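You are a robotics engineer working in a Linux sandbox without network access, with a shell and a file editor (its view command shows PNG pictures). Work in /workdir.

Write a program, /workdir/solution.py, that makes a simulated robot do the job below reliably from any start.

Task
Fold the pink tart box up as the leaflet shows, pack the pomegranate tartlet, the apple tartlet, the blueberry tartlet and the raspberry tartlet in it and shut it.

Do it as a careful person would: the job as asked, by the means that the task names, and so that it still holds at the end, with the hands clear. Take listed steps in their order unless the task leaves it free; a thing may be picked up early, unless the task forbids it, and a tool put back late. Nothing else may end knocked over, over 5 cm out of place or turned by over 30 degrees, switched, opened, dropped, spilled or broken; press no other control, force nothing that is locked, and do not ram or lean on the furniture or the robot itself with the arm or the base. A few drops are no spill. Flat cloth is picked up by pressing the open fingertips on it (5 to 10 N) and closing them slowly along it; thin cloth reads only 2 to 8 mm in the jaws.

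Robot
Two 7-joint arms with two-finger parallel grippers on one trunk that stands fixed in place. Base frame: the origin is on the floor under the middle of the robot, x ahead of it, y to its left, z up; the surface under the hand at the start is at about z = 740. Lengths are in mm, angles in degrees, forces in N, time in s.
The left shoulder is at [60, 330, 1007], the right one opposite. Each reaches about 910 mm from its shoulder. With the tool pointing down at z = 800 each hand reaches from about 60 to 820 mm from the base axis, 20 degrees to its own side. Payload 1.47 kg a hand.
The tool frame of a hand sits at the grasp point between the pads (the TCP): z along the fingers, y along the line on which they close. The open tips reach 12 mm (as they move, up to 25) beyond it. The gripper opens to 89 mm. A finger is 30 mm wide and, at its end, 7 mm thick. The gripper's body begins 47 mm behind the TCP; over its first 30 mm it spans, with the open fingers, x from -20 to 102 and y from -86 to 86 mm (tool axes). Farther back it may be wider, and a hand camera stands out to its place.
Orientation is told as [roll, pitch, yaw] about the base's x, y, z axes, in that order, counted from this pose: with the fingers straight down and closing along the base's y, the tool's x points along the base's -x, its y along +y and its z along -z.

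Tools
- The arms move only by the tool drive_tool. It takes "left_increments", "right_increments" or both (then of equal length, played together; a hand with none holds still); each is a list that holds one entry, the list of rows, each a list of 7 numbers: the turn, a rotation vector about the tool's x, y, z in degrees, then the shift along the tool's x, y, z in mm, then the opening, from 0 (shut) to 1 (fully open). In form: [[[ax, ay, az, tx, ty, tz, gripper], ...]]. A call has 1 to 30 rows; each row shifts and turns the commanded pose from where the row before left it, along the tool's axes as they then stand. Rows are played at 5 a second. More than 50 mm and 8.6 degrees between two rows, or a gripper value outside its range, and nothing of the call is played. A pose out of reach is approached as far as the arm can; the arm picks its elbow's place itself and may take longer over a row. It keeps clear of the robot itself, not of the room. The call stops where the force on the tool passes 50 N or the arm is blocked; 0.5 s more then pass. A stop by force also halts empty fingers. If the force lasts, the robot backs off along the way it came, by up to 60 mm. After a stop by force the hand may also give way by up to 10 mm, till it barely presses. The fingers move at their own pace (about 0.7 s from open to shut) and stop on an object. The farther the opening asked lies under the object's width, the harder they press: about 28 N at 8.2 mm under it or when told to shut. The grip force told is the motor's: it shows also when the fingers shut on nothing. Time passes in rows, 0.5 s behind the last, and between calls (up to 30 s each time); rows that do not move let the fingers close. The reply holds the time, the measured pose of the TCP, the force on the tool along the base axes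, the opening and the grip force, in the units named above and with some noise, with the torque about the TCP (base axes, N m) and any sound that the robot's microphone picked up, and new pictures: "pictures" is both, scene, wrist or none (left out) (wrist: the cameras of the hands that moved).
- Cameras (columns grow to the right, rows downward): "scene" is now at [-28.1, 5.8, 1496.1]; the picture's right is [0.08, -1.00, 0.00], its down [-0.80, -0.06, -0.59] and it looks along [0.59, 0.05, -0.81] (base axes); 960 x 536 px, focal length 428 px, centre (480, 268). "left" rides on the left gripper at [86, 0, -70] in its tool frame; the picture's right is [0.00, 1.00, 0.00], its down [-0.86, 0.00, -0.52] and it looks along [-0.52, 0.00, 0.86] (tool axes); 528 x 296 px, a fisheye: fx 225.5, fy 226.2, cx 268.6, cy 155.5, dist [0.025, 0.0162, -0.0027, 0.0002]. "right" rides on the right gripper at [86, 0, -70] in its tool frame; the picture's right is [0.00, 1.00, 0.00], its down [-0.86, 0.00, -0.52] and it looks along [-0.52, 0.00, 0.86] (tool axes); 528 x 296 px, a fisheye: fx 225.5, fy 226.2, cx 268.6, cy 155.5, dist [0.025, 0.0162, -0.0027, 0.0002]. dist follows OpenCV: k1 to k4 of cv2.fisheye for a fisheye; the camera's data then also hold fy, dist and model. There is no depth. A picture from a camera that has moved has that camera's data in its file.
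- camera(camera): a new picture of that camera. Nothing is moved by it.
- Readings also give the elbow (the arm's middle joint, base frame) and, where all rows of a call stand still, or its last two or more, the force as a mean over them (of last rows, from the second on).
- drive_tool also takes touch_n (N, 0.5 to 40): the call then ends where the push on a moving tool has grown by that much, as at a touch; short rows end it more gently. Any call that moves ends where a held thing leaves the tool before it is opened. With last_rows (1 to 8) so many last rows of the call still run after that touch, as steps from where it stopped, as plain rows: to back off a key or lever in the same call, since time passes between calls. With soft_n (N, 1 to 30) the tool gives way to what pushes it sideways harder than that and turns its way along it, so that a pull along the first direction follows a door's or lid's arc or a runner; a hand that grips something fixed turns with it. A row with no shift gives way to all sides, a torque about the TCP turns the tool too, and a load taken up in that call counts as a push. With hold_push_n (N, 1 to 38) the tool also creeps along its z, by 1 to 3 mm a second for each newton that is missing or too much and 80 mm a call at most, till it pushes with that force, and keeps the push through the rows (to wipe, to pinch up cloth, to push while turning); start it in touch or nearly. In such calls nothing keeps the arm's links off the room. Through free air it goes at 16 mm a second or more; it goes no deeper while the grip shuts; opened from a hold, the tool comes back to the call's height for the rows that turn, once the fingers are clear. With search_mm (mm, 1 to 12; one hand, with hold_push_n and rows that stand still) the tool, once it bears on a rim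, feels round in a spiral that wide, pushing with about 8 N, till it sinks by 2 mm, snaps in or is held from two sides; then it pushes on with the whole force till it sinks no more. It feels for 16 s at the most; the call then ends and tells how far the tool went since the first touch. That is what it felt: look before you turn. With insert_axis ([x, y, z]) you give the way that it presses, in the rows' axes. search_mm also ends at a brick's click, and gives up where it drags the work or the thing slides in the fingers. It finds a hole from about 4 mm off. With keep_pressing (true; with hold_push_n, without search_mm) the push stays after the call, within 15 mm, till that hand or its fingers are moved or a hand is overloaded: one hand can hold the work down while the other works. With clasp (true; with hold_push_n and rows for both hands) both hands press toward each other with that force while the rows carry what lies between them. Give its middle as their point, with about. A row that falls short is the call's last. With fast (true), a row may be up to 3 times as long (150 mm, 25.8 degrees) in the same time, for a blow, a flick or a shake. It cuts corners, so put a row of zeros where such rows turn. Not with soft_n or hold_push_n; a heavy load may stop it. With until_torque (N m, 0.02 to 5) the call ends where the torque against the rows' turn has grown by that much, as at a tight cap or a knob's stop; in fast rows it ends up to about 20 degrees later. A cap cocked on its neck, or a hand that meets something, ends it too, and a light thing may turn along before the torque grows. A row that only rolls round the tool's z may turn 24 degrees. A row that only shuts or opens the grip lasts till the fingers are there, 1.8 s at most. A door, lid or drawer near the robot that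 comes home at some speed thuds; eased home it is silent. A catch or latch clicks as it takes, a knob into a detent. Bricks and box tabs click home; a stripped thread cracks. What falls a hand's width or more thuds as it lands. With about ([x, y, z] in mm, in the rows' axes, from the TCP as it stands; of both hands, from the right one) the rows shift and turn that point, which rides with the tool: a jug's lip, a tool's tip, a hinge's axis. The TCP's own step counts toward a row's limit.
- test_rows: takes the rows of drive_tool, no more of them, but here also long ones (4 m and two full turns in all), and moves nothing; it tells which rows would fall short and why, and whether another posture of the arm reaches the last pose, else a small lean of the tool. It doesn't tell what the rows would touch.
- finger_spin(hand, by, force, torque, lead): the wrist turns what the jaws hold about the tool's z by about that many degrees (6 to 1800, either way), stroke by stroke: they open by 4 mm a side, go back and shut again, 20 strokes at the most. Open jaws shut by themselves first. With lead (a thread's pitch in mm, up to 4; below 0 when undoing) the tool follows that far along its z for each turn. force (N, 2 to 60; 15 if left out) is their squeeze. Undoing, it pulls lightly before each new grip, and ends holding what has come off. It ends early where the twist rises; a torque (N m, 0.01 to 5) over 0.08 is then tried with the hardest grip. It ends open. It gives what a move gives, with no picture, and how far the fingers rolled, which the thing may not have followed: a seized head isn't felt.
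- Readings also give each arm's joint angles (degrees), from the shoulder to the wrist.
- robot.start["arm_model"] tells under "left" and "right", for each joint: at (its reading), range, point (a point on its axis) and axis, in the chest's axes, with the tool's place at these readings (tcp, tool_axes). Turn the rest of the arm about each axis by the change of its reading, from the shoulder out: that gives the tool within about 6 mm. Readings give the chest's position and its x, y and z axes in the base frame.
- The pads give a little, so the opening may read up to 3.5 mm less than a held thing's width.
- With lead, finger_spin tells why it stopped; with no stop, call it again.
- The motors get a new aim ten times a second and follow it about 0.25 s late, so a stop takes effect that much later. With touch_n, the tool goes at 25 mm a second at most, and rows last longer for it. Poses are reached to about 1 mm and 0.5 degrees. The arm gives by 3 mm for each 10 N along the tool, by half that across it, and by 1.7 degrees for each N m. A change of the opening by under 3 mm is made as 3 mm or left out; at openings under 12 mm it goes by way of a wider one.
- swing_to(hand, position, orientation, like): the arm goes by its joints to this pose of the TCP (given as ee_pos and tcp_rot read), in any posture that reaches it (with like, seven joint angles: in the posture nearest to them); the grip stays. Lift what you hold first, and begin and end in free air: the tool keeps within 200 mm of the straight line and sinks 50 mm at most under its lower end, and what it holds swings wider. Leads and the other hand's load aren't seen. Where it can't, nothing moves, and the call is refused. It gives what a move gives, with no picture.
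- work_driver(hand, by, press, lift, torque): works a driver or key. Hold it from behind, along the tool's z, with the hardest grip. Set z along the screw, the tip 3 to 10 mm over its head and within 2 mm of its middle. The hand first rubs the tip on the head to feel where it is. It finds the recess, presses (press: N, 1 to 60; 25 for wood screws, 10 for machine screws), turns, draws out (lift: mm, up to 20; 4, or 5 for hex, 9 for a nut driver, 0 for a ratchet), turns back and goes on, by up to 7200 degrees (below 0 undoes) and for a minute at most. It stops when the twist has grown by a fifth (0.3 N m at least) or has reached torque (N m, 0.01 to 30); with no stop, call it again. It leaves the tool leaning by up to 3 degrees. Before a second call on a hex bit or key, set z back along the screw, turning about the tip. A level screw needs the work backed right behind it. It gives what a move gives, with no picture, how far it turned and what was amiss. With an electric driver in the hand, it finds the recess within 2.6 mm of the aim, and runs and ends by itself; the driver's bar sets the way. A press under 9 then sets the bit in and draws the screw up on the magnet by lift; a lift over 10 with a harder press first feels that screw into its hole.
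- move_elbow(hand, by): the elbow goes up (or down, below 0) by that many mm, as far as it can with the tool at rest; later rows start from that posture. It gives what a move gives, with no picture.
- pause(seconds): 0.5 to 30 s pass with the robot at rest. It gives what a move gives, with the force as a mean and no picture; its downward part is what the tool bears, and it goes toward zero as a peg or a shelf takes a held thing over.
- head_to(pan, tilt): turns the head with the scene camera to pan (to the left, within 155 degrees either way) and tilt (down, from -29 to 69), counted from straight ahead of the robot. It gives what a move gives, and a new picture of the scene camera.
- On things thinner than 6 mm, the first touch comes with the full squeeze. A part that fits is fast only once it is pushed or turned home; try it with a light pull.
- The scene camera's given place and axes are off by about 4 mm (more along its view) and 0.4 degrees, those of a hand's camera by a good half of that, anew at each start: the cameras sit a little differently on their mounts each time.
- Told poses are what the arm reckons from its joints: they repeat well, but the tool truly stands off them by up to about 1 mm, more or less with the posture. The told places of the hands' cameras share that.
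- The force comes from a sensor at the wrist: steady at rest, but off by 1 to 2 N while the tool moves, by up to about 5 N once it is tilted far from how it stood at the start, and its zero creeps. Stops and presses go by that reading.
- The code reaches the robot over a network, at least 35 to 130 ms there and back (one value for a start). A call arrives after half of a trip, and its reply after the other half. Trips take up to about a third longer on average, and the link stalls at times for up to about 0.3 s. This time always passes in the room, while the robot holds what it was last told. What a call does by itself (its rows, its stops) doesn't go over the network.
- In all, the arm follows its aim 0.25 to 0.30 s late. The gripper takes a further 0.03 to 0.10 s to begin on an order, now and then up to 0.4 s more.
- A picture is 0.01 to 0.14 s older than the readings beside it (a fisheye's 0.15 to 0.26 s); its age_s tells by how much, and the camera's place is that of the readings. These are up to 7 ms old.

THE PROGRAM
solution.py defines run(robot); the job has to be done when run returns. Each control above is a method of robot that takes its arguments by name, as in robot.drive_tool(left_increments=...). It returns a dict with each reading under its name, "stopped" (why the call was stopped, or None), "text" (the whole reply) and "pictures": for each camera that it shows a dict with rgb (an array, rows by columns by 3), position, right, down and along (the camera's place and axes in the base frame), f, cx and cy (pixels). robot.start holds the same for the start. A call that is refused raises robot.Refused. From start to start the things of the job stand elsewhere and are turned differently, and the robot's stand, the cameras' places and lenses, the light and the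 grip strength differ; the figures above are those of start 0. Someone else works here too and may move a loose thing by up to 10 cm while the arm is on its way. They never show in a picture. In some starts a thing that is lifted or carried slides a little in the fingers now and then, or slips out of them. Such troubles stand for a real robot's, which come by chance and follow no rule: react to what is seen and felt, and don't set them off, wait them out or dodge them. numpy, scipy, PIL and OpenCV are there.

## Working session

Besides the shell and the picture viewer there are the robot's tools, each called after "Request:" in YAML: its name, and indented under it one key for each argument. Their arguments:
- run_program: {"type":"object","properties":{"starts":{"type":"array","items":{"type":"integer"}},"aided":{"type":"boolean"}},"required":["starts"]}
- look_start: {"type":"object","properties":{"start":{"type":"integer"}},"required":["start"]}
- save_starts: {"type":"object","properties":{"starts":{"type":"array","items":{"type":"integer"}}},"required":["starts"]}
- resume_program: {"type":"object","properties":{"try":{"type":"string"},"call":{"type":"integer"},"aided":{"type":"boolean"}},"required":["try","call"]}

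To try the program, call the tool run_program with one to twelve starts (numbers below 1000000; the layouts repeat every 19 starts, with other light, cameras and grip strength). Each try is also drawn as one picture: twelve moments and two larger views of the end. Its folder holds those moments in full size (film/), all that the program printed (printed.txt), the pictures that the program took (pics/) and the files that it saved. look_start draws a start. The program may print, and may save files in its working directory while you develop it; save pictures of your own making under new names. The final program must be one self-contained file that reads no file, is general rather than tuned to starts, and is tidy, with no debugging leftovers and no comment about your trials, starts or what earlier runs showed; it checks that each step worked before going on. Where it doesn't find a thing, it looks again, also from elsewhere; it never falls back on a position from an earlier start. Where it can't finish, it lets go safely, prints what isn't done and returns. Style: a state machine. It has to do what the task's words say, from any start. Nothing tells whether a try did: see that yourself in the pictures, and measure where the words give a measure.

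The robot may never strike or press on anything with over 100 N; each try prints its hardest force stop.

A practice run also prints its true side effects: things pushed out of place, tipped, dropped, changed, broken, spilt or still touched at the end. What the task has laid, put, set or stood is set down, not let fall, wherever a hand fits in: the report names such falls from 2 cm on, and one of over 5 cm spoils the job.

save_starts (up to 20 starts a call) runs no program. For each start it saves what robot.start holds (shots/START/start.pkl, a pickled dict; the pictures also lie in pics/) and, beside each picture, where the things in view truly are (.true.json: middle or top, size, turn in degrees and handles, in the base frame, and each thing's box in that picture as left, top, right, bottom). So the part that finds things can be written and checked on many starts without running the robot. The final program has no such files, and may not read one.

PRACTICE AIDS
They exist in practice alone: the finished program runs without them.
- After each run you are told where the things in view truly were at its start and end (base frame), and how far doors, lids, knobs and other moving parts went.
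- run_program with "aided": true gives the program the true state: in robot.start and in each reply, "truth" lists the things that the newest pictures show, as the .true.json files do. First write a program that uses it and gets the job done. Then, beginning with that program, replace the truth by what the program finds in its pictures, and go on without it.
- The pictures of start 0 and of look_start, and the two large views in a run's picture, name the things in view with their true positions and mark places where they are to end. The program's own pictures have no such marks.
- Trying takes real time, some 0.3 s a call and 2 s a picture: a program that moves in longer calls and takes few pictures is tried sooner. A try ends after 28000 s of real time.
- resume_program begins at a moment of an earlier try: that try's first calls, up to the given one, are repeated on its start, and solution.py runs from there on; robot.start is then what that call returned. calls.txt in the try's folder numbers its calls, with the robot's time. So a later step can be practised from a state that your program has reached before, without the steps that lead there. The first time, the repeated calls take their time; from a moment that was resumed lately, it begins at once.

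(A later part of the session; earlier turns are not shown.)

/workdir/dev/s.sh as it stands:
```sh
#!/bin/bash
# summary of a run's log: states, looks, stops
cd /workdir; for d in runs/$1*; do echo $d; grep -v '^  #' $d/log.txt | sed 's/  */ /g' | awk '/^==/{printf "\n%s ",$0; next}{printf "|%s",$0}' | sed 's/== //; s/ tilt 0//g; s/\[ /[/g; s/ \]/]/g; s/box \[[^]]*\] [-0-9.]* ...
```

```bash
cd /workdir; ls runs/030_start118 runs/030_start118/pics | head -80
```

```text
runs/030_start118:
calls.txt
film
film.png
log.txt
looks.pkl
pics
printed.txt
solution.py

runs/030_start118/pics:
000_left.json
000_left.png
000_right.json
000_right.png
000_scene.json
000_scene.png
004_scene.json
004_scene.png
007_right.json
007_right.png
009_right.json
009_right.png
012_right.json
012_right.png
017_left.json
017_left.png
020_left.json
020_left.png
022_left.json
022_left.png
026_left.json
026_left.png
028_left.json
028_left.png
040_left.json
040_left.png
051_left.json
051_left.png
053_left.json
053_left.png
059_right.json
059_right.png
077_right.json
077_right.png
083_right.json
083_right.png
090_right.json
090_right.png
095_right.json
095_right.png
100_right.json
100_right.png
106_right.json
106_right.png
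112_left.json
112_left.png
117_left.json
117_left.png
122_left.json
122_left.png
127_left.json
127_left.png
133_right.json
133_right.png
138_right.json
138_right.png
143_right.json
143_right.png
166_right.json
166_right.png
170_left.json
170_left.png
175_right.json
175_right.png
198_right.json
198_right.png
202_left.json
202_left.png
207_right.json
```

```bash
cd /workdir; ls runs/030_start118/film; cat dev/sheet.py | head -40; sed -n 1,12p runs/030_start118/calls.txt | cut -c1-200; cat dev/vh.py
```

```text
00_0s.png
01_19s.png
02_44s.png
03_67s.png
04_98s.png
05_139s.png
06_174s.png
07_217s.png
08_272s.png
09_338s.png
10_419s.png
11_498s.png
import sys, cv2, numpy as np, glob
def sheet(files, out='v/a.png', cols=3, w=630, crop=None, flip=False):
    ims = []
    for f in files:
        i = cv2.imread(f)
        if crop: i = i[crop[1]:crop[3], crop[0]:crop[2]]
        if flip and 'scene' not in f: i = cv2.rotate(i, cv2.ROTATE_180)
        h = int(round(w * (i.shape[0] / i.shape[1] if crop else .56)))
        i = cv2.resize(i, (w, h), interpolation=cv2.INTER_CUBIC if w > i.shape[1] else cv2.INTER_AREA)
        cv2.putText(i, f.split('/')[-1][:-4], (4, 16), cv2.FONT_HERSHEY_SIMPLEX, .55, (0, 255, 255), 2)
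        ims.append(i)
    while len(ims) % cols: ims.append(ims[0] * 0)
    cv2.imwrite(out, np.vstack([np.hstack(ims[k:k + cols]) for k in range(0, len(ims), cols)]))
if __name__ == '__main__':
    import argparse
    a = argparse.ArgumentParser(); a.add_argument('pat', nargs='?', default='*'); a.add_argument('-r'); a.add_argument('-c', type=int, default=3); a.add_argument('-w', type=int, default=560)
    a.add_argument('--crop'); a.add_argument('-s', default=':'); a.add_argument('-o', default='v/a.png'); a.add_argument('--flip', action='store_true'); a.add_argument('--film', action='store_true')
    a = a.parse_args()
    run = sorted(glob.glob('runs/' + (a.r or '') + '*'))[-1]
    f = sorted(sum([glob.glob(f"{run}/{'film' if a.film else 'pics'}/*{p}.png") for p in a.pat.split(',')], []))
    f = eval('f[' + a.s + ']'); print(run, [x.split('/')[-1][:-4] for x in f])
    sheet(f, a.o, a.c, a.w, [int(v) for v in a.crop.split(',')] if a.crop else None, a.flip)
1 3.5 s swing_to
2 7.2 s swing_to
3 8.3 s head_to
4 13.6 s drive_tool
5 13.7 s camera
6 17.0 s drive_tool
7 17.1 s camera
8 19.4 s drive_tool
9 19.5 s camera
10 21.7 s drive_tool
11 25.2 s drive_tool
12 27.7 s drive_tool
"""offline harness for looks.pkl"""
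import pickle, glob, sys, time
exec(open('/workdir/src/a_base.py').read()); exec(open('/workdir/src/b_vision.py').read())
np.set_printoptions(precision=1, suppress=True, linewidth=220)
def abbr(n): return ''.join(w[0] for w in n.split()).upper() if ' ' in n else n
def unpack(p): return dict(p, rgb=cv2.imdecode(p['rgb'], cv2.IMREAD_COLOR), hands=[Aim(*h) for h in p['hands']])
def looks(run, kind='box'):
    out = []
    for d in sorted(glob.glob(f'/workdir/runs/{run}*')):
        with open(d + '/looks.pkl', 'rb') as f:
            while True:
                try: k = pickle.load(f)
                except EOFError: break
                k['run'] = d.split('/')[-1]
                if k['kind'] == kind: out.append(k)
    return out
def get(run, call): return next(k for k in looks(run) if k['call'] == call)
def overlay(pic, box, folds, scale=2, colour=(0, 255, 0)):
    im = cv2.resize(np.ascontiguousarray(pic['rgb']), None, fx=scale, fy=scale, interpolation=cv2.INTER_CUBIC)
    for plate in box_plates(folds):
        u, v = project(pic, box.point(plate[1])).T
        cv2.polylines(im, [np.int32(16 * ((np.c_[u, v] + .5) * scale - .5))], True, colour, 1, cv2.LINE_AA, 4)
    return im
def truth(k):
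    b = k['box']; return Frame(*b['centre'][:2], b['yaw']), {**k['before'][1], **k['expected'], **k['folds']}
def sheet(ims, cols, name='/workdir/v/a.png'):
    h = max(i.shape[0] for i in ims); w = max(i.shape[1] for i in ims)
    S = np.zeros((h * -(-len(ims) // cols), w * cols, 3), np.uint8)
    for n, i in enumerate(ims):
        if i.ndim == 2: i = np.dstack([i] * 3)
        S[n // cols * h:n // cols * h + i.shape[0], n % cols * w:n % cols * w + i.shape[1]] = i
    cv2.imwrite(name, S[..., ::-1])
import re
def hand_of(p): return (LEFT, RIGHT)[int(np.argmin([np.linalg.norm(h.position - p['position']) for h in p['hands']]))]
def unmount(p, e):
    A = np.array([p[a] for a in ('right', 'down', 'along')], float).T @ Rotation.from_rotvec(e[3:], degrees=True).as_matrix().T
    return dict(p, position=p['position'] - A @ e[:3], right=A[:, 0], down=A[:, 1], along=A[:, 2])
def recalibrated(run, kind='box', verbose=True):
    """looks of one run, with the mount estimated anew by the present code"""
    old = [np.array(eval(m)) for m in re.findall(r'mount (\[.*\])', open(f'/workdir/runs/{run}/log.txt').read())]
    M, out = {}, []
    for k, o in zip(looks(run, 'mount')[-2:], old[-2:]):
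        P = [unpack(p) for p in k['pictures']]; n = mount_error(P, Frame(*k['before'])); M[hand_of(P[0])] = o, n
        if verbose: print(run, hand_of(P[0]), 'old', o.tolist(), 'new', np.round(n, 2).tolist())
    for k in looks(run, kind)[2 if kind == 'box' else 0:]:
        p = unpack(k['picture']); o, n = M[hand_of(p)]; k['p'] = dict(remounted(unmount(p, o), n), tartlets=k.get('things', ())); out.append(k)
    return out
def evaluate(run, sel=slice(None), quiet=False):
    E = []
    for k in recalibrated(run)[sel]:
        if not k['box']: continue
        ex = {n: v for n, v in k['expected'].items() if not ('back ear' in n and hand_of(k['p']) == RIGHT)}
        if len(ex) > 8: ex = {}
        f = find_box(k['p'], Frame(*k['before'][0]), {**k['before'][1], **{n: v for n, v in k['expected'].items() if n not in ex}}, ex)
        e = np.r_[f.box.origin[:2] - k['box']['centre'][:2], f.box.yaw - k['box']['yaw']]; E.append(e)
        s = ' '.join(f"{abbr(n)}={f.folds[n]:.0f}" + (f"/{k['folds'][n]:.0f}" if n in k['folds'] else '') for n in ex)
        bad = np.abs(e).max() > 2.5 or any(abs(f.folds[n] - k['folds'][n]) > 4 for n in ex if n in k['folds']) or f.mismatch > 0.06
        if bad or not quiet: print(k['call'], hand_of(k['p'])[0], e, f'{f.mismatch:.3f}', s)
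    E = np.array(E); print(run, 'mean', E.mean(0), 'sd', E.std(0), 'max', np.abs(E).max(0))
```

View /workdir/runs/030_start118/film.png

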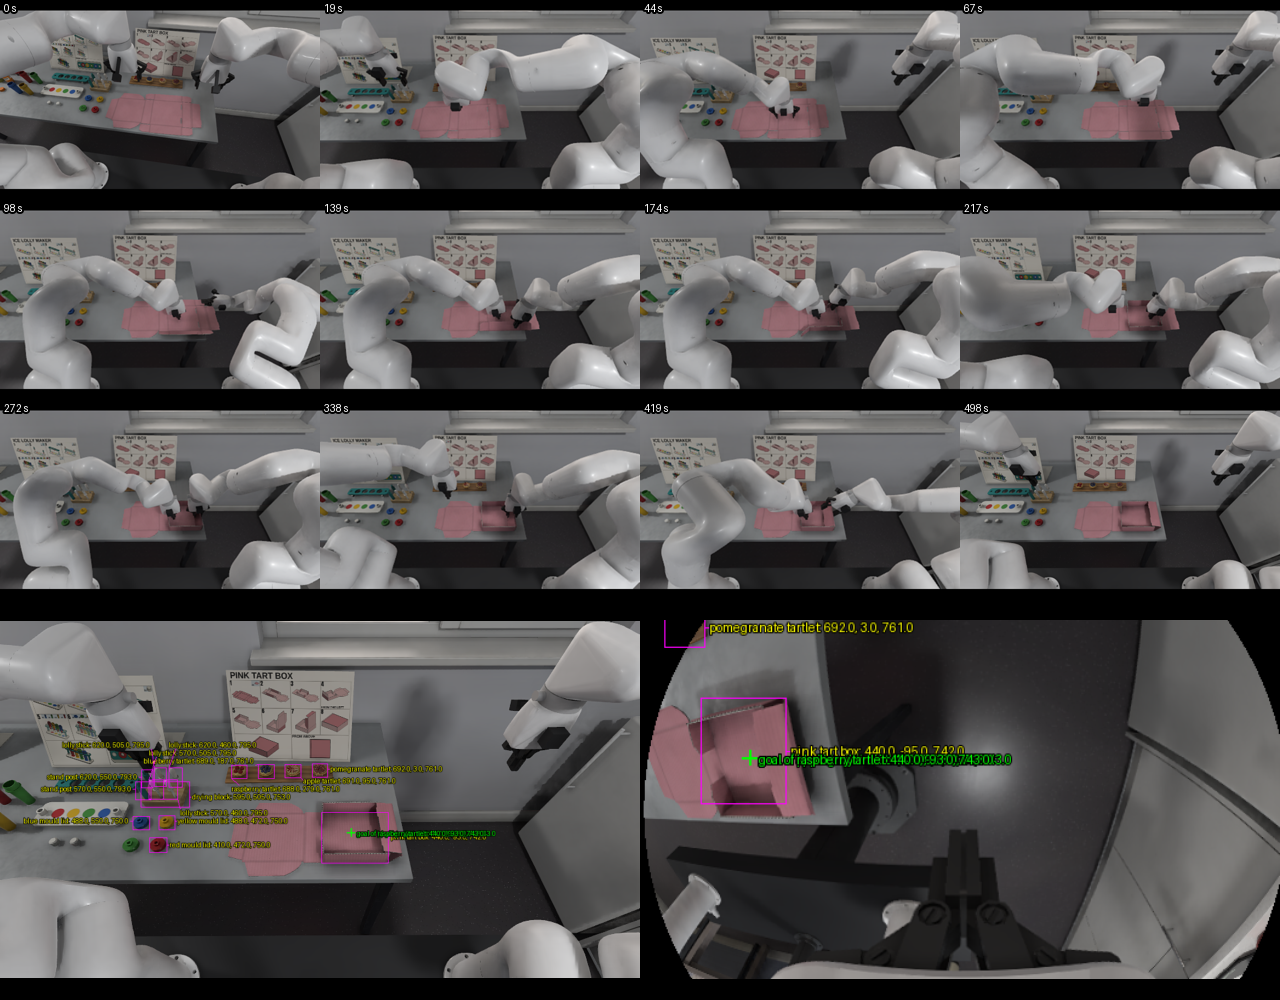

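```bash
cd /workdir; dev/s.sh 030_start121 260 '21,$'; sed -n '/== raise_back t309/,/== pack/p' runs/030_start121/log.txt | cut -c1-200 | head -60
```

```text
runs/030_start121
square_sides t226 #99 | m1 err [0.1 1.6] 0.4| m1 err [1.3 0.2] 0.5| m1 err [1.2 -0.3] -0.2 NS=91/92 FS=93/91
bend_front t255 #113 | m2 err [0.4 1.4] -0.4 front=48/49 top=54/54 inner=18/14
bend_front t268 #117 
roll_front t268 #117 
lock_front t295 #130 | m1 err [0.4 1.6] 0.4 front=86/90 top=75/94 inner=85/86
raise_back t309 #139 | m1 err [-0.3 -0.2] -0.1 back=29 lid=2
lay_lid t336 #149 | m1 err [-0.2 0.5] -0.0 back=2/4 lid=1
fold_flap t345 #152 | m1 err [-1.3 -0.3] -0.3 back=6/9 lid=3/-1 flap=59/62
fold_flap t375 #168 
fold_wings t375 #168 | m1 err [0.6 0.5] -0.4 back=9/9 lid=-0/-1 FW=94/93
fold_wings t415 #187 | m1 err [-0.3 -0.2] -0.2 back=7/8 lid=2/-1 NW=91/90
fold_wings t456 #206 
open_lid t456 #206 | m1 err [-0.5 -3.1] 0.0 back=29/37 lid=-36
pack t484 #216 | tartlets p[597.9 -7.3 8.]e[-0.1 1.7] a[591.9 -100. 8.]e[-0.1 -0.] missing ['b', 'r']| tartlets p[597.8 -7.6 8.]e[-0.2 1.4] missing ['a', 'b', 'r']| tartlets p[342.4 -209.6 0.]e[0.4 2.4] missing ['a', 'b', 'r']
pack t524 #236 
pack t524 #236 | tartlets b[587.2 -191.6 8.]e[0.2 0.4] a[593.1 -98.9 8.]e[1.1 1.1] missing ['p', 'r']| tartlets a[591.6 -100.7 8.]e[-0.4 -0.7] missing ['p', 'b', 'r']| tartlets a[343.9 -280.2 0.]e[-0.1 0.8] missing ['p', 'b', 'r']
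pack t551 #252 
pack t551 #252 | tartlets r[580.9 -283.2 8.]e[-0.1 0.8] b[586.9 -190.5 8.]e[-0.1 1.5] missing ['p', 'a']| tartlets b[586.8 -190.9 8.]e[-0.2 1.1] missing ['p', 'a', 'r']| tartlets b[412.9 -278.5 0.]e[0.9 0.5] missing ['p', 'a', 'r']
pack t577 #268 
pack t577 #268 | tartlets r[582.2 -282.2 8.]e[1.2 1.8] missing ['p', 'a', 'b']| tartlets r[582.1 -282.7 8.]e[1.1 1.3] missing ['p', 'a', 'b']| tartlets r[411.3 -209.7 0.]e[0.3 0.3] missing ['p', 'a', 'b']
pack t603 #284 
pack t603 #284 
shut_lid t603 #284 | m2 err [0.4 1.4] 0.6 back=32 lid=-42
check_lid t646 #299 | m2 err [0.7 2.3] 0.4 back=30 lid=-14 flap=88
shut_lid t648 #301 | m2 err [-0.4 2.3] 0.4 back=30 lid=-38
check_lid t692 #316 | m2 err [0.3 2.3] 0.3 back=28 lid=-8 flap=88
shut_lid t694 #318 | m2 err [-0.2 1.6] 0.2 back=30 lid=-38
check_lid t738 #333 | m2 err [1.1 2.4] 0.5 back=28 lid=-12 flap=88
shut_lid t740 #335 | m2 err [0.4 2.4] 0.5 back=30 lid=-38
check_lid t784 #350 | m3 err [-0.1 2.2] 0.7 back=24 lid=-9 flap=88
shut_lid t786 #352 | m2 err [0.6 1.5] 0.5 back=30 lid=-38
check_lid t830 #367 | m3 err [0.6 2.8] 0.6 back=32 lid=-41 flap=79
shut_lid t832 #369 | m3 err [0.5 2.6] 0.4 back=35 lid=-45
check_lid t878 #384 | m4 err [-0.1 2.6] 0.5 back=33 lid=-43 flap=73
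shut_lid t880 #386 | m3 err [-0.2 2.3] 0.2 back=34 lid=-44
check_lid t928 #401 | m4 err [-0.5 3.2] 0.5 back=34 lid=-44 flap=73
shut_lid t930 #403 | m4 err [0.1 2.4] 0.3 back=35 lid=-45
check_lid t980 #418 | m5 err [-0.1 2.3] 0.5 back=34 lid=-44 flap=67
finish t982 #420 |Not done: stopped at "shut lid"; packed: pomegranate, apple, blueberry, raspberry.|END {'NW': 89.8, 'FW': 92.8, 'lid': -47.0, 'flap': 64.6, 'back': 36.8, 'front': 89.5, 'top': 88.5, 'inner': 90.7, 'NS': 91.3, 'FS': 90.3, 'NBE': 87.7, 'FBE': 8

== raise_back t309 #139
  #140 t313 drive R [  0.2 -88.5  19.1] F[ 0.   0.2 -0.3] o9.5/17.2
  #141 t316 drive R [  0.5 -89.7  18.8] F[ 0.1  0.3 -0.2] o9.5/16.8
  #142 t318 drive L [ -0.6 374.9   8.4] F[ 0.   0.1 -0.2] o0.0/18.2
  #143 t320 drive R [  0.7 -92.3  19.8] F[-0.2  0.3 -0.1] o9.5/16.6
  #144 t321 drive L [  0.2 339.5   8. ] F[0.6 7.6 0.1] o0.0/18.9
  #145 t322 drive R [ -0.2 -91.7  18.8] F[-0.3 -6.9 -0.1] o9.5/16.9
  #146 t330 drive L [  0.6  90.2 241.5] F[ 0.2  0.7 -0.3] o0.0/18.1
  #147 t334 drive L [ -0.2 350.1 281.3] F[ 0.  -0.1 -0.4] o0.0/18.5
  #148 t336 drive L [  5.  299.5 278. ] F[ 0.1  0.4 -0.2] o0.0/18.3
   box [ 375.7 -245.2] -0.1 m1 err [-0.3 -0.2] -0.1 tilt 0 back=29 lid=2
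== lay_lid t336 #149
  #150 t343 drive L [ -0.2 215.8 120.2] F[ 0.5  0.1 -0.4] o0.0/18.7
  #151 t345 drive L [  5.6 199.3 197.5] F[ 0.3 -0.4 -0.4] o0.0/18.5
   box [ 375.8 -244.5] -0.0 m1 err [-0.2  0.5] -0.0 tilt 0 back=2/4 lid=1
== fold_flap t345 #152
  #153 t348 drive L [ -0.8 386.1   7.4] F[ 0.2 -0.6 -0.6] o0.0/18.4
  #154 t350 drive R [ -0.1 -91.4  19.7] F[-0.1  0.2 -0.5] o9.5/16.7
  #155 t351 drive L [ -0.2 345.3   7.2] F[ 0.1 -0.2 -0.2] o0.0/18.4
  #156 t352 drive R [  0.3 -89.5  18.7] F[-0.2 -0.1 -0.2] o9.5/17.1
  #157 t354 drive R [  0.3 -89.4  19.6] F[-0.2  0.4 -0.2] o39.6/0.0
  #158 t355 drive R [ -0.3 -89.8  93.8] F[-0.3  0.2  0. ] o39.6/0.0
  #159 t358 drive R [  0.5 203.8  29.9] F[-0.1  0.2  0.2] o0.0/18.3
  #160 t359 drive R [  0.9 203.8  12.3] F[-2.2 -0.8  7.7] o0.0/18.4
  #161 t360 drive R [  0.7 204.   11.2] F[-3.6 -1.5 11.1] o0.0/18.5
  #162 t362 drive R [  0.7 204.4   3.5] F[-3.6  0.7 30.8] o0.0/18.0
  #163 t367 drive L [ -0.7 360.4  70.9] F[-0.4 -0.  -0.3] o0.0/18.1
  #164 t368 drive R [ -3.5 200.7  64.6] F[-0.4  0.3 -0.2] o0.0/18.7
  #165 t369 drive R [ -3.7 201.1  75. ] F[-0.3  0.4 -0.1] o0.0/18.5
  #166 t372 drive R [  21.4 -261.1  168.5] F[ 0.1  1.  -0.4] o0.0/18.3
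  #167 t375 drive L [  5.5 199.7 197.1] F[ 0.2 -0.5 -0.3] o0.0/18.8
   box [ 373.7 -246.3] -0.3 m1 err [-1.3 -0.3] -0.3 tilt 0 back=6/9 lid=3/-1 flap=59/62
== fold_flap t375 #168
== fold_wings t375 #168
  #169 t380 drive R [  1.1 -88.1  18.7] F[-0.1  0.1 -0.2] o9.5/16.9
  #170 t381 drive R [  0.5 -88.1  18.5] F[ 0.   0.4 -0.2] o9.5/16.8
  #171 t384 drive L [119.3 326.    7.2] F[ 0.  -0.4 -0.1] o0.0/18.3 j[-60, 73, 67, 130, -51, 25, 36] the left forearm leant on something, up to 8 N
  #172 t386 drive R [  1.2 -90.8  18.7] F[-0.1  0.5 -0.1] o9.5/16.9
  #173 t387 drive L [122.1 285.4  10.8] F[ 0.3 -0.1 -0.4] o0.0/18.4 j[-52, 72, 66, 128, -51, 20, 40] the left forearm leant on something, up to 18 N
  #174 t388 drive R [  0.2 -87.5  17.9] F[ 0.1  0.1 -0.1] o9.5/15.9 j[-9, -6, 9, 160, 3, 26, -2] the left forearm leant on something, up to 18 N
  #175 t390 drive R [  0.9 -87.8  18.7] F[-0.2  0.5  0. ] o39.6/0.1 j[-9, -6, 9, 160, 3, 26, -2] the left forearm leant on something, up to 18 N
  #176 t391 drive R [  0.6 -88.3  93.4] F[ 0.   0.5 -0.5] o39.6/0.1 j[-10, -20, 10, 156, 6, 43, -5] the left forearm leant on something, up to 19 N
  #177 t394 drive R [ 11.3 203.6  29.8] F[0.1 0.4 0. ] o0.0/18.8 j[16, 8, 21, 144, 62, 22, -21] the left forearm leant on something, up to 16 N
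  #178 t395 drive R [ 13.  204.   15.3] F[-1.8 -0.8 12.1] o0.0/18.5 j[15, 12, 22, 144, 66, 20, -26] the left forearm leant on something, up to 23 N
  #179 t396 drive R [ 13.2 203.9  13.7] F[-3.5 -1.4 16.5] o0.0/18.8 j[15, 12, 22, 144, 66, 20, -27] the left forearm leant on something, up to 24 N
  #180 t398 drive R [ 13.7 202.5   3.5] F[-1.3 -0.3 30.8] o0.0/18.5 j[14, 14, 22, 143, 71, 19, -32] the left forearm leant on something, up to 24 N
  #181 t405 drive L [ 73.2 259.   24.7] F[0.2 0.7 1.6] o0.0/18.5 j[-36, 46, 67, 129, -51, 30, 65] the left forearm leant on something, up to 19 N
  #182 t407 drive L [114.1 263.2  75.6] F[ 0.1  0.1 -0.5] o0.0/18.6
  #183 t408 drive R [  8.3 200.9  63.4] F[-0.1  0.4 -0.3] o0.0/18.2
  #184 t409 drive R [  8.3 200.1  75.2] F[ 0.   0.4 -0.3] o0.0/18.4
  #185 t413 drive R [  20.9 -259.2  170.4] F[ 0.1  0.2 -0.3] o0.0/18.0
  #186 t415 drive L [  3.8 200.  197.5] F[ 0.2 -0.2 -0.4] o0.0/18.4
   box [ 373.6 -246.5] -1.4 m1 err [0.6 0.5] -0.4 tilt 0 back=9/9 lid=-0/-1 FW=94/93
== fold_wings t415 #187
  #188 t420 drive R [  0.1 -87.3  19.8] F[ 0.1  0.5 -0.6] o9.5/17.0
  #189 t421 drive R [  0.6 -87.4  19.8] F[ 0.   0.4 -0.2] o9.5/16.8
  #190 t424 drive L [-121.   325.4    7.6] F[ 0.5 -0.2 -0.5] o0.0/18.7
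  #191 t426 drive R [  0.8 -90.3  20.2] F[-0.2  0.4 -0.4] o9.5/16.6
  #192 t427 drive L [-120.3  285.9    7.4] F[ 0.2  0.2 -0.6] o0.0/18.8
  #193 t429 drive R [  0.9 -87.1  19.3] F[-0.1 -1.9  2.6] o9.5/16.7
```

View /workdir/runs/030_start121/film.png

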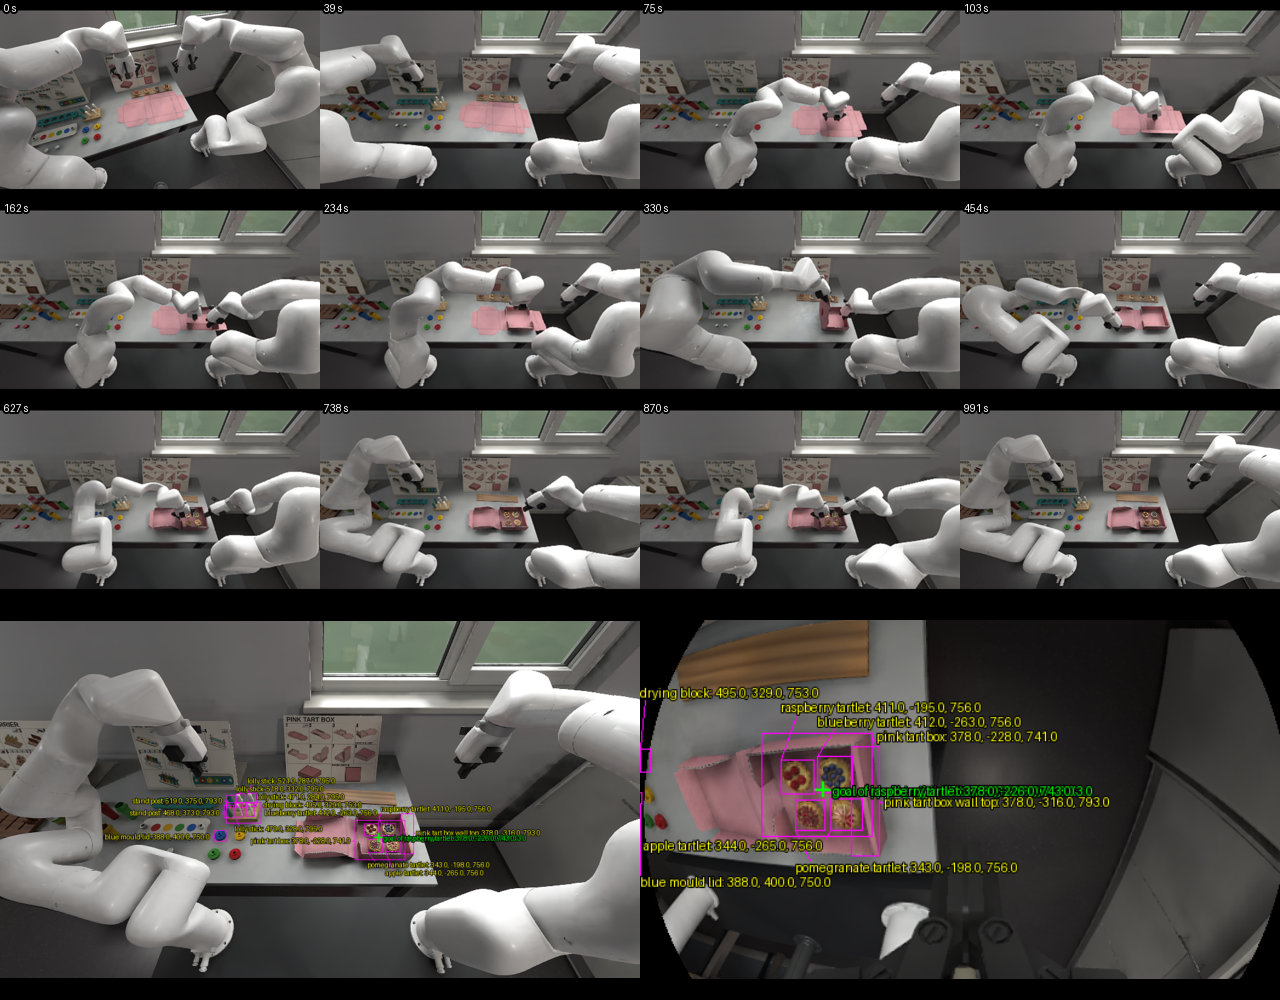

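```bash
cd /workdir; sed -n '/== open_lid/,/== pack/p' runs/030_start121/log.txt | cut -c1-200 | head -20; for s in 114 115 119 124 127 129; do echo "--- $s"; sed -n '/== open_lid/,/== pack/p' runs/030_start$s/log.txt | cut -c1-200 | grep -E 'drive L|box'; done; grep -c leant runs/030*/log.txt; grep -h 'drive L\|swing L' runs/030*/log.txt | grep 'j\[' | cut -c1-230 | grep -v leant | head -30
```

```text
== open_lid t456 #206
  #207 t462 drive R [  0.1 -87.6  19.1] F[-0.3  0.7 -0.5] o9.5/16.0
  #208 t463 drive R [ -0.3 -87.5  18.6] F[ 0.   0.5 -0.2] o9.5/15.9
  #209 t466 drive L [  1.7 346.2  11.6] F[ 1.7 12.1  8.4] o0.0/18.6
  #210 t468 drive R [  0.8 -91.3  19.2] F[-0.4 -2.4 -0.2] o9.5/16.5
  #211 t469 drive L [ -1.3 301.7   7.1] F[-0.6  4.8  1.3] o0.0/18.8
  #212 t471 drive R [  0.2 -88.7  18.4] F[-0.9 -4.   2.5] o9.5/17.5
  #213 t477 drive L [ -0.6  53.  198.3] F[ 0.3  0.3 -0.6] o0.0/18.5
  #214 t482 drive L [ -1.4 349.5 281.4] F[-0.1 -0.4 -0.5] o0.0/18.2
  #215 t484 drive L [  4.  299.7 277.6] F[ 0.1  0.  -0.1] o0.0/18.4
   box [ 377.5 -245.1] 0.0 m1 err [-0.5 -3.1] 0.0 tilt 0 back=29/37 lid=-36
== pack t484 #216
--- 114
  #206 t442 drive L [ -0.2 338.4   6. ] F[-0.8  0.4 -0.3] o0.0/20.2
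  #208 t445 drive L [  1.2 303.1   8.2] F[-0.8  9.2  2.4] o0.0/19.9
  #210 t453 drive L [ -0.7  53.5 197.3] F[-1.   1.1 -0.3] o0.0/20.0
  #211 t457 drive L [  0.  351.1 278.7] F[-0.5  0.1 -0.3] o0.0/19.9
  #212 t459 drive L [-38.7 299.8 276. ] F[-0.2 -0.1  0.5] o0.0/20.5
   box [ 441.1 -196.7] 0.5 m1 err [ 1.1 -0.7] 0.5 tilt 0 back=34 lid=5
--- 115
  #205 t449 drive L [ -1.2 337.8   6.5] F[ 0.7 -0.8  0.2] o0.0/20.7
  #207 t452 drive L [ -0.3 302.1   8.3] F[0.6 6.6 2.8] o0.0/20.5
  #209 t460 drive L [ -1.3  53.1 198.3] F[0.6 0.3 0.2] o0.0/20.3
  #210 t465 drive L [ -0.4 350.9 278.2] F[ 0.5 -0.2 -0.1] o0.0/20.5
  #211 t467 drive L [-40.  300.5 275.3] F[ 0.  -0.5 -0.5] o0.0/20.4
   box [ 441.7 -144.3] 0.0 m1 err [2.7 0.7] 0.0 tilt 0 back=34 lid=5
--- 119
  #213 t462 drive L [  0.4 338.1   6.6] F[-0.3 -0.4  0.9] o0.0/23.3
  #215 t465 drive L [  2.5 302.6   8.1] F[0.1 9.9 4.3] o0.0/22.6
  #217 t473 drive L [  0.1  52.3 197.7] F[0.2 0.6 0.8] o0.0/22.8
  #218 t478 drive L [  0.1 349.5 279.3] F[ 0.  -0.2  0.4] o0.0/22.9
  #219 t480 drive L [ 18.2 299.8 276.1] F[ 0.1 -0.4  0.6] o0.0/23.2
   box [363.  -44.6] 0.3 m2 err [ 1.  -2.6] 0.3 tilt 0 back=28 lid=10
--- 124
  #206 t444 drive L [ -2.2 339.2   6.6] F[0.5 0.2 0. ] o0.0/18.7
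  #208 t446 drive L [ -1.3 303.5   8.7] F[0.4 8.2 2.5] o0.0/18.5
  #210 t454 drive L [ -0.5  53.3 196.9] F[0.2 0.8 0.2] o0.0/19.7
  #211 t459 drive L [ -1.4 349.4 279.4] F[0.3 0.  0. ] o0.0/19.6
  #212 t461 drive L [-39.2 299.5 276.1] F[ 0.4 -0.3 -0.4] o0.0/19.1
   box [492.  -92.9] -0.5 m1 err [0.  1.1] -0.5 tilt 0 back=35 lid=4
--- 127
  #221 t479 drive L [ -1.2 338.2   5.4] F[0.7 0.2 0.1] o0.0/19.4
  #223 t482 drive L [ -0.1 302.4   7.1] F[0.  8.  2.6] o0.0/19.4
  #225 t490 drive L [ -1.2  52.9 197.4] F[0.2 1.1 0.3] o0.0/19.7
  #226 t494 drive L [ -1.3 350.4 277.3] F[0.6 0.4 0. ] o0.0/19.1
  #227 t496 drive L [-39.8 300.1 274.7] F[0.5 0.6 0.1] o0.0/19.5
   box [ 440.9 -143.4] -0.1 m2 err [-0.1  1.6] -0.1 tilt 0 top=90/80 inner=90/100 back=34 lid=5
--- 129
  #205 t438 drive L [ -0.5 338.4   7.8] F[-0.1 -0.3  0.3] o0.0/16.3
  #207 t441 drive L [  0.9 301.4   9.5] F[-0.1  6.9  2.9] o0.0/16.9
  #209 t449 drive L [ -0.1  52.3 198.7] F[-0.1  0.3  0.1] o0.0/16.5
  #210 t454 drive L [ -1.  348.5 280.9] F[ 0.  -0.3  0.2] o0.0/16.7
  #211 t456 drive L [  3.4 299.4 276.7] F[0. 0. 0.] o0.0/15.9
   box [379.6 -45.4] 0.4 m1 err [3.6 0.6] 0.4 tilt 0 back=33 lid=6
runs/030_start114/log.txt:0
runs/030_start115/log.txt:0
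runs/030_start118/log.txt:0
runs/030_start119/log.txt:0
runs/030_start121/log.txt:10
runs/030_start124/log.txt:0
runs/030_start127/log.txt:0
runs/030_start129/log.txt:0
  #2 t7 swing L [470.2 400.1 259.8] F[-0.3 -0.4  0.5] o88.7/0.1 j[-8, -12, -2, 122, 0, 70, -10]
  #230 t490 drive L [-33.3  31.9   9.3] F[-0.  -0.5 -0.5] o47.6/2.7 j[63, 35, -8, 107, 5, 29, 8] stopped in row 6 (left hand): the force on the tool changed by as much as was asked; the commanded pose now lies on the row's line, a
  #288 t591 drive L [ -0.1 247.7  63.9] F[-1.5  2.7  0.8] o0.0/0.5 j[116, -62, -108, 146, -13, 11, 9] stopped in row 3 (left hand): the force on the tool passed its limit at 50 N (the readings are from after the stop); the command
  #2 t7 swing L [470.  400.4 260. ] F[ 0.2  0.2 -0.2] o89.0/0.1 j[-9, -12, -1, 122, 0, 70, -10]
  #229 t498 drive L [-35.   33.4   7.6] F[ 0.3  0.1 -0.3] o47.4/1.6 j[48, 28, 3, 118, -6, 24, 12] stopped in row 6 (left hand): the force on the tool changed by as much as was asked; the commanded pose now lies on the row's line, 
  #245 t527 drive L [-32.9 -32.7   8.9] F[ 0.1 -0.  -0.5] o47.7/2.6 j[73, 45, -19, 87, 4, 52, 102] stopped in row 6 (left hand): the force on the tool changed by as much as was asked; the commanded pose now lies on the row's line,
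  #2 t7 swing L [469.9 400.2 259.6] F[0. 0. 0.] o88.8/0.0 j[-6, -12, -3, 122, 0, 70, -9]
  #2 t7 swing L [470.  400.7 260.2] F[0. 0. 0.] o88.7/0.1 j[-9, -12, -1, 122, 0, 70, -10]
  #200 t439 drive L [-104.   263.9   33.4] F[ 0.3 -0.1  0.3] o0.0/22.7 j[-109, 94, 91, 168, -73, 82, 36] left hand out of reach, approached as far as the arm can: row 3 (row 3: the arm would meet the robot's body; short by 11.0 mm
  #2 t7 swing L [469.8 400.3 260.2] F[ 0.1 -0.2  0.2] o88.7/0.1 j[-6, -12, -4, 122, -1, 70, -9]
  #2 t7 swing L [469.9 400.8 259.4] F[-0.1 -0.1 -0.1] o88.8/0.1 j[-8, -12, -2, 122, 0, 70, -9]
  #230 t492 drive L [-33.8  33.6   7.2] F[ 0.4  0.  -0.2] o47.2/1.1 j[38, 28, 6, 119, -6, 24, 3] stopped in row 6 (left hand): the force on the tool changed by as much as was asked; the commanded pose now lies on the row's line, a
  #262 t546 drive L [ 38.2 -36.5   9.4] F[ 0.2  0.1 -0.4] o47.2/1.5 j[44, 40, 0, 99, 0, 25, -1] stopped in row 6 (left hand): the force on the tool changed by as much as was asked; the commanded pose now lies on the row's line, as
  #2 t7 swing L [470.3 399.8 259.6] F[-0.3 -0.3 -0.1] o89.0/0.2 j[-9, -12, 0, 122, 0, 70, -10]
  #241 t517 drive L [244.7 227.4  13.1] F[0.7 0.5 0.1] o49.6/1.1 j[0, 49, 28, 86, -31, 42, 19] stopped in row 4 (left hand): the held thing left the tool; the commanded pose is now the measured one
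  #242 t518 drive L [245.9 227.5  15.6] F[0.5 0.7 0.8] o48.3/4.1 j[0, 49, 28, 85, -31, 43, 19] stopped in row 1 (left hand): the held thing left the tool; the commanded pose is now the measured one
  #247 t529 drive L [-32.5  33.3  10.4] F[0.6 0.1 0. ] o47.7/2.1 j[17, 34, 35, 116, -39, 31, 34] stopped in row 6 (left hand): the force on the tool changed by as much as was asked; the commanded pose now lies on the row's line, a
  #305 t628 drive L [  8.4 229.4  59.7] F[0.1 3.9 3.7] o0.0/1.2 j[-6, 16, 16, 138, 80, 52, -58] stopped in row 4 (left hand): the force on the tool passed its limit at 54 N (the readings are from after the stop); the commanded pos
  #2 t7 swing L [469.7 400.6 260. ] F[ 0.1  0.1 -0.1] o88.8/0.1 j[-8, -12, -2, 122, 0, 70, -9]
  #229 t486 drive L [-33.5  33.   11.4] F[ 0.1 -0.5 -0.1] o48.1/1.9 j[-30, 59, 81, 136, -83, 57, 59] stopped in row 6 (left hand): the force on the tool changed by as much as was asked; the commanded pose now lies on the row's lin
  #241 t502 drive L [215.  239.3  16.3] F[-0.5 -0.6  0.9] o49.6/8.0 j[-51, 69, 78, 114, -82, 64, 46] stopped in row 4 (left hand): the held thing left the tool; the commanded pose is now the measured one
  #246 t515 drive L [-33.7 -34.    7.4] F[ 0.1 -0.3 -0.1] o47.7/2.2 j[-2, 58, 72, 114, -70, 71, 148] stopped in row 6 (left hand): the force on the tool changed by as much as was asked; the commanded pose now lies on the row's lin
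```

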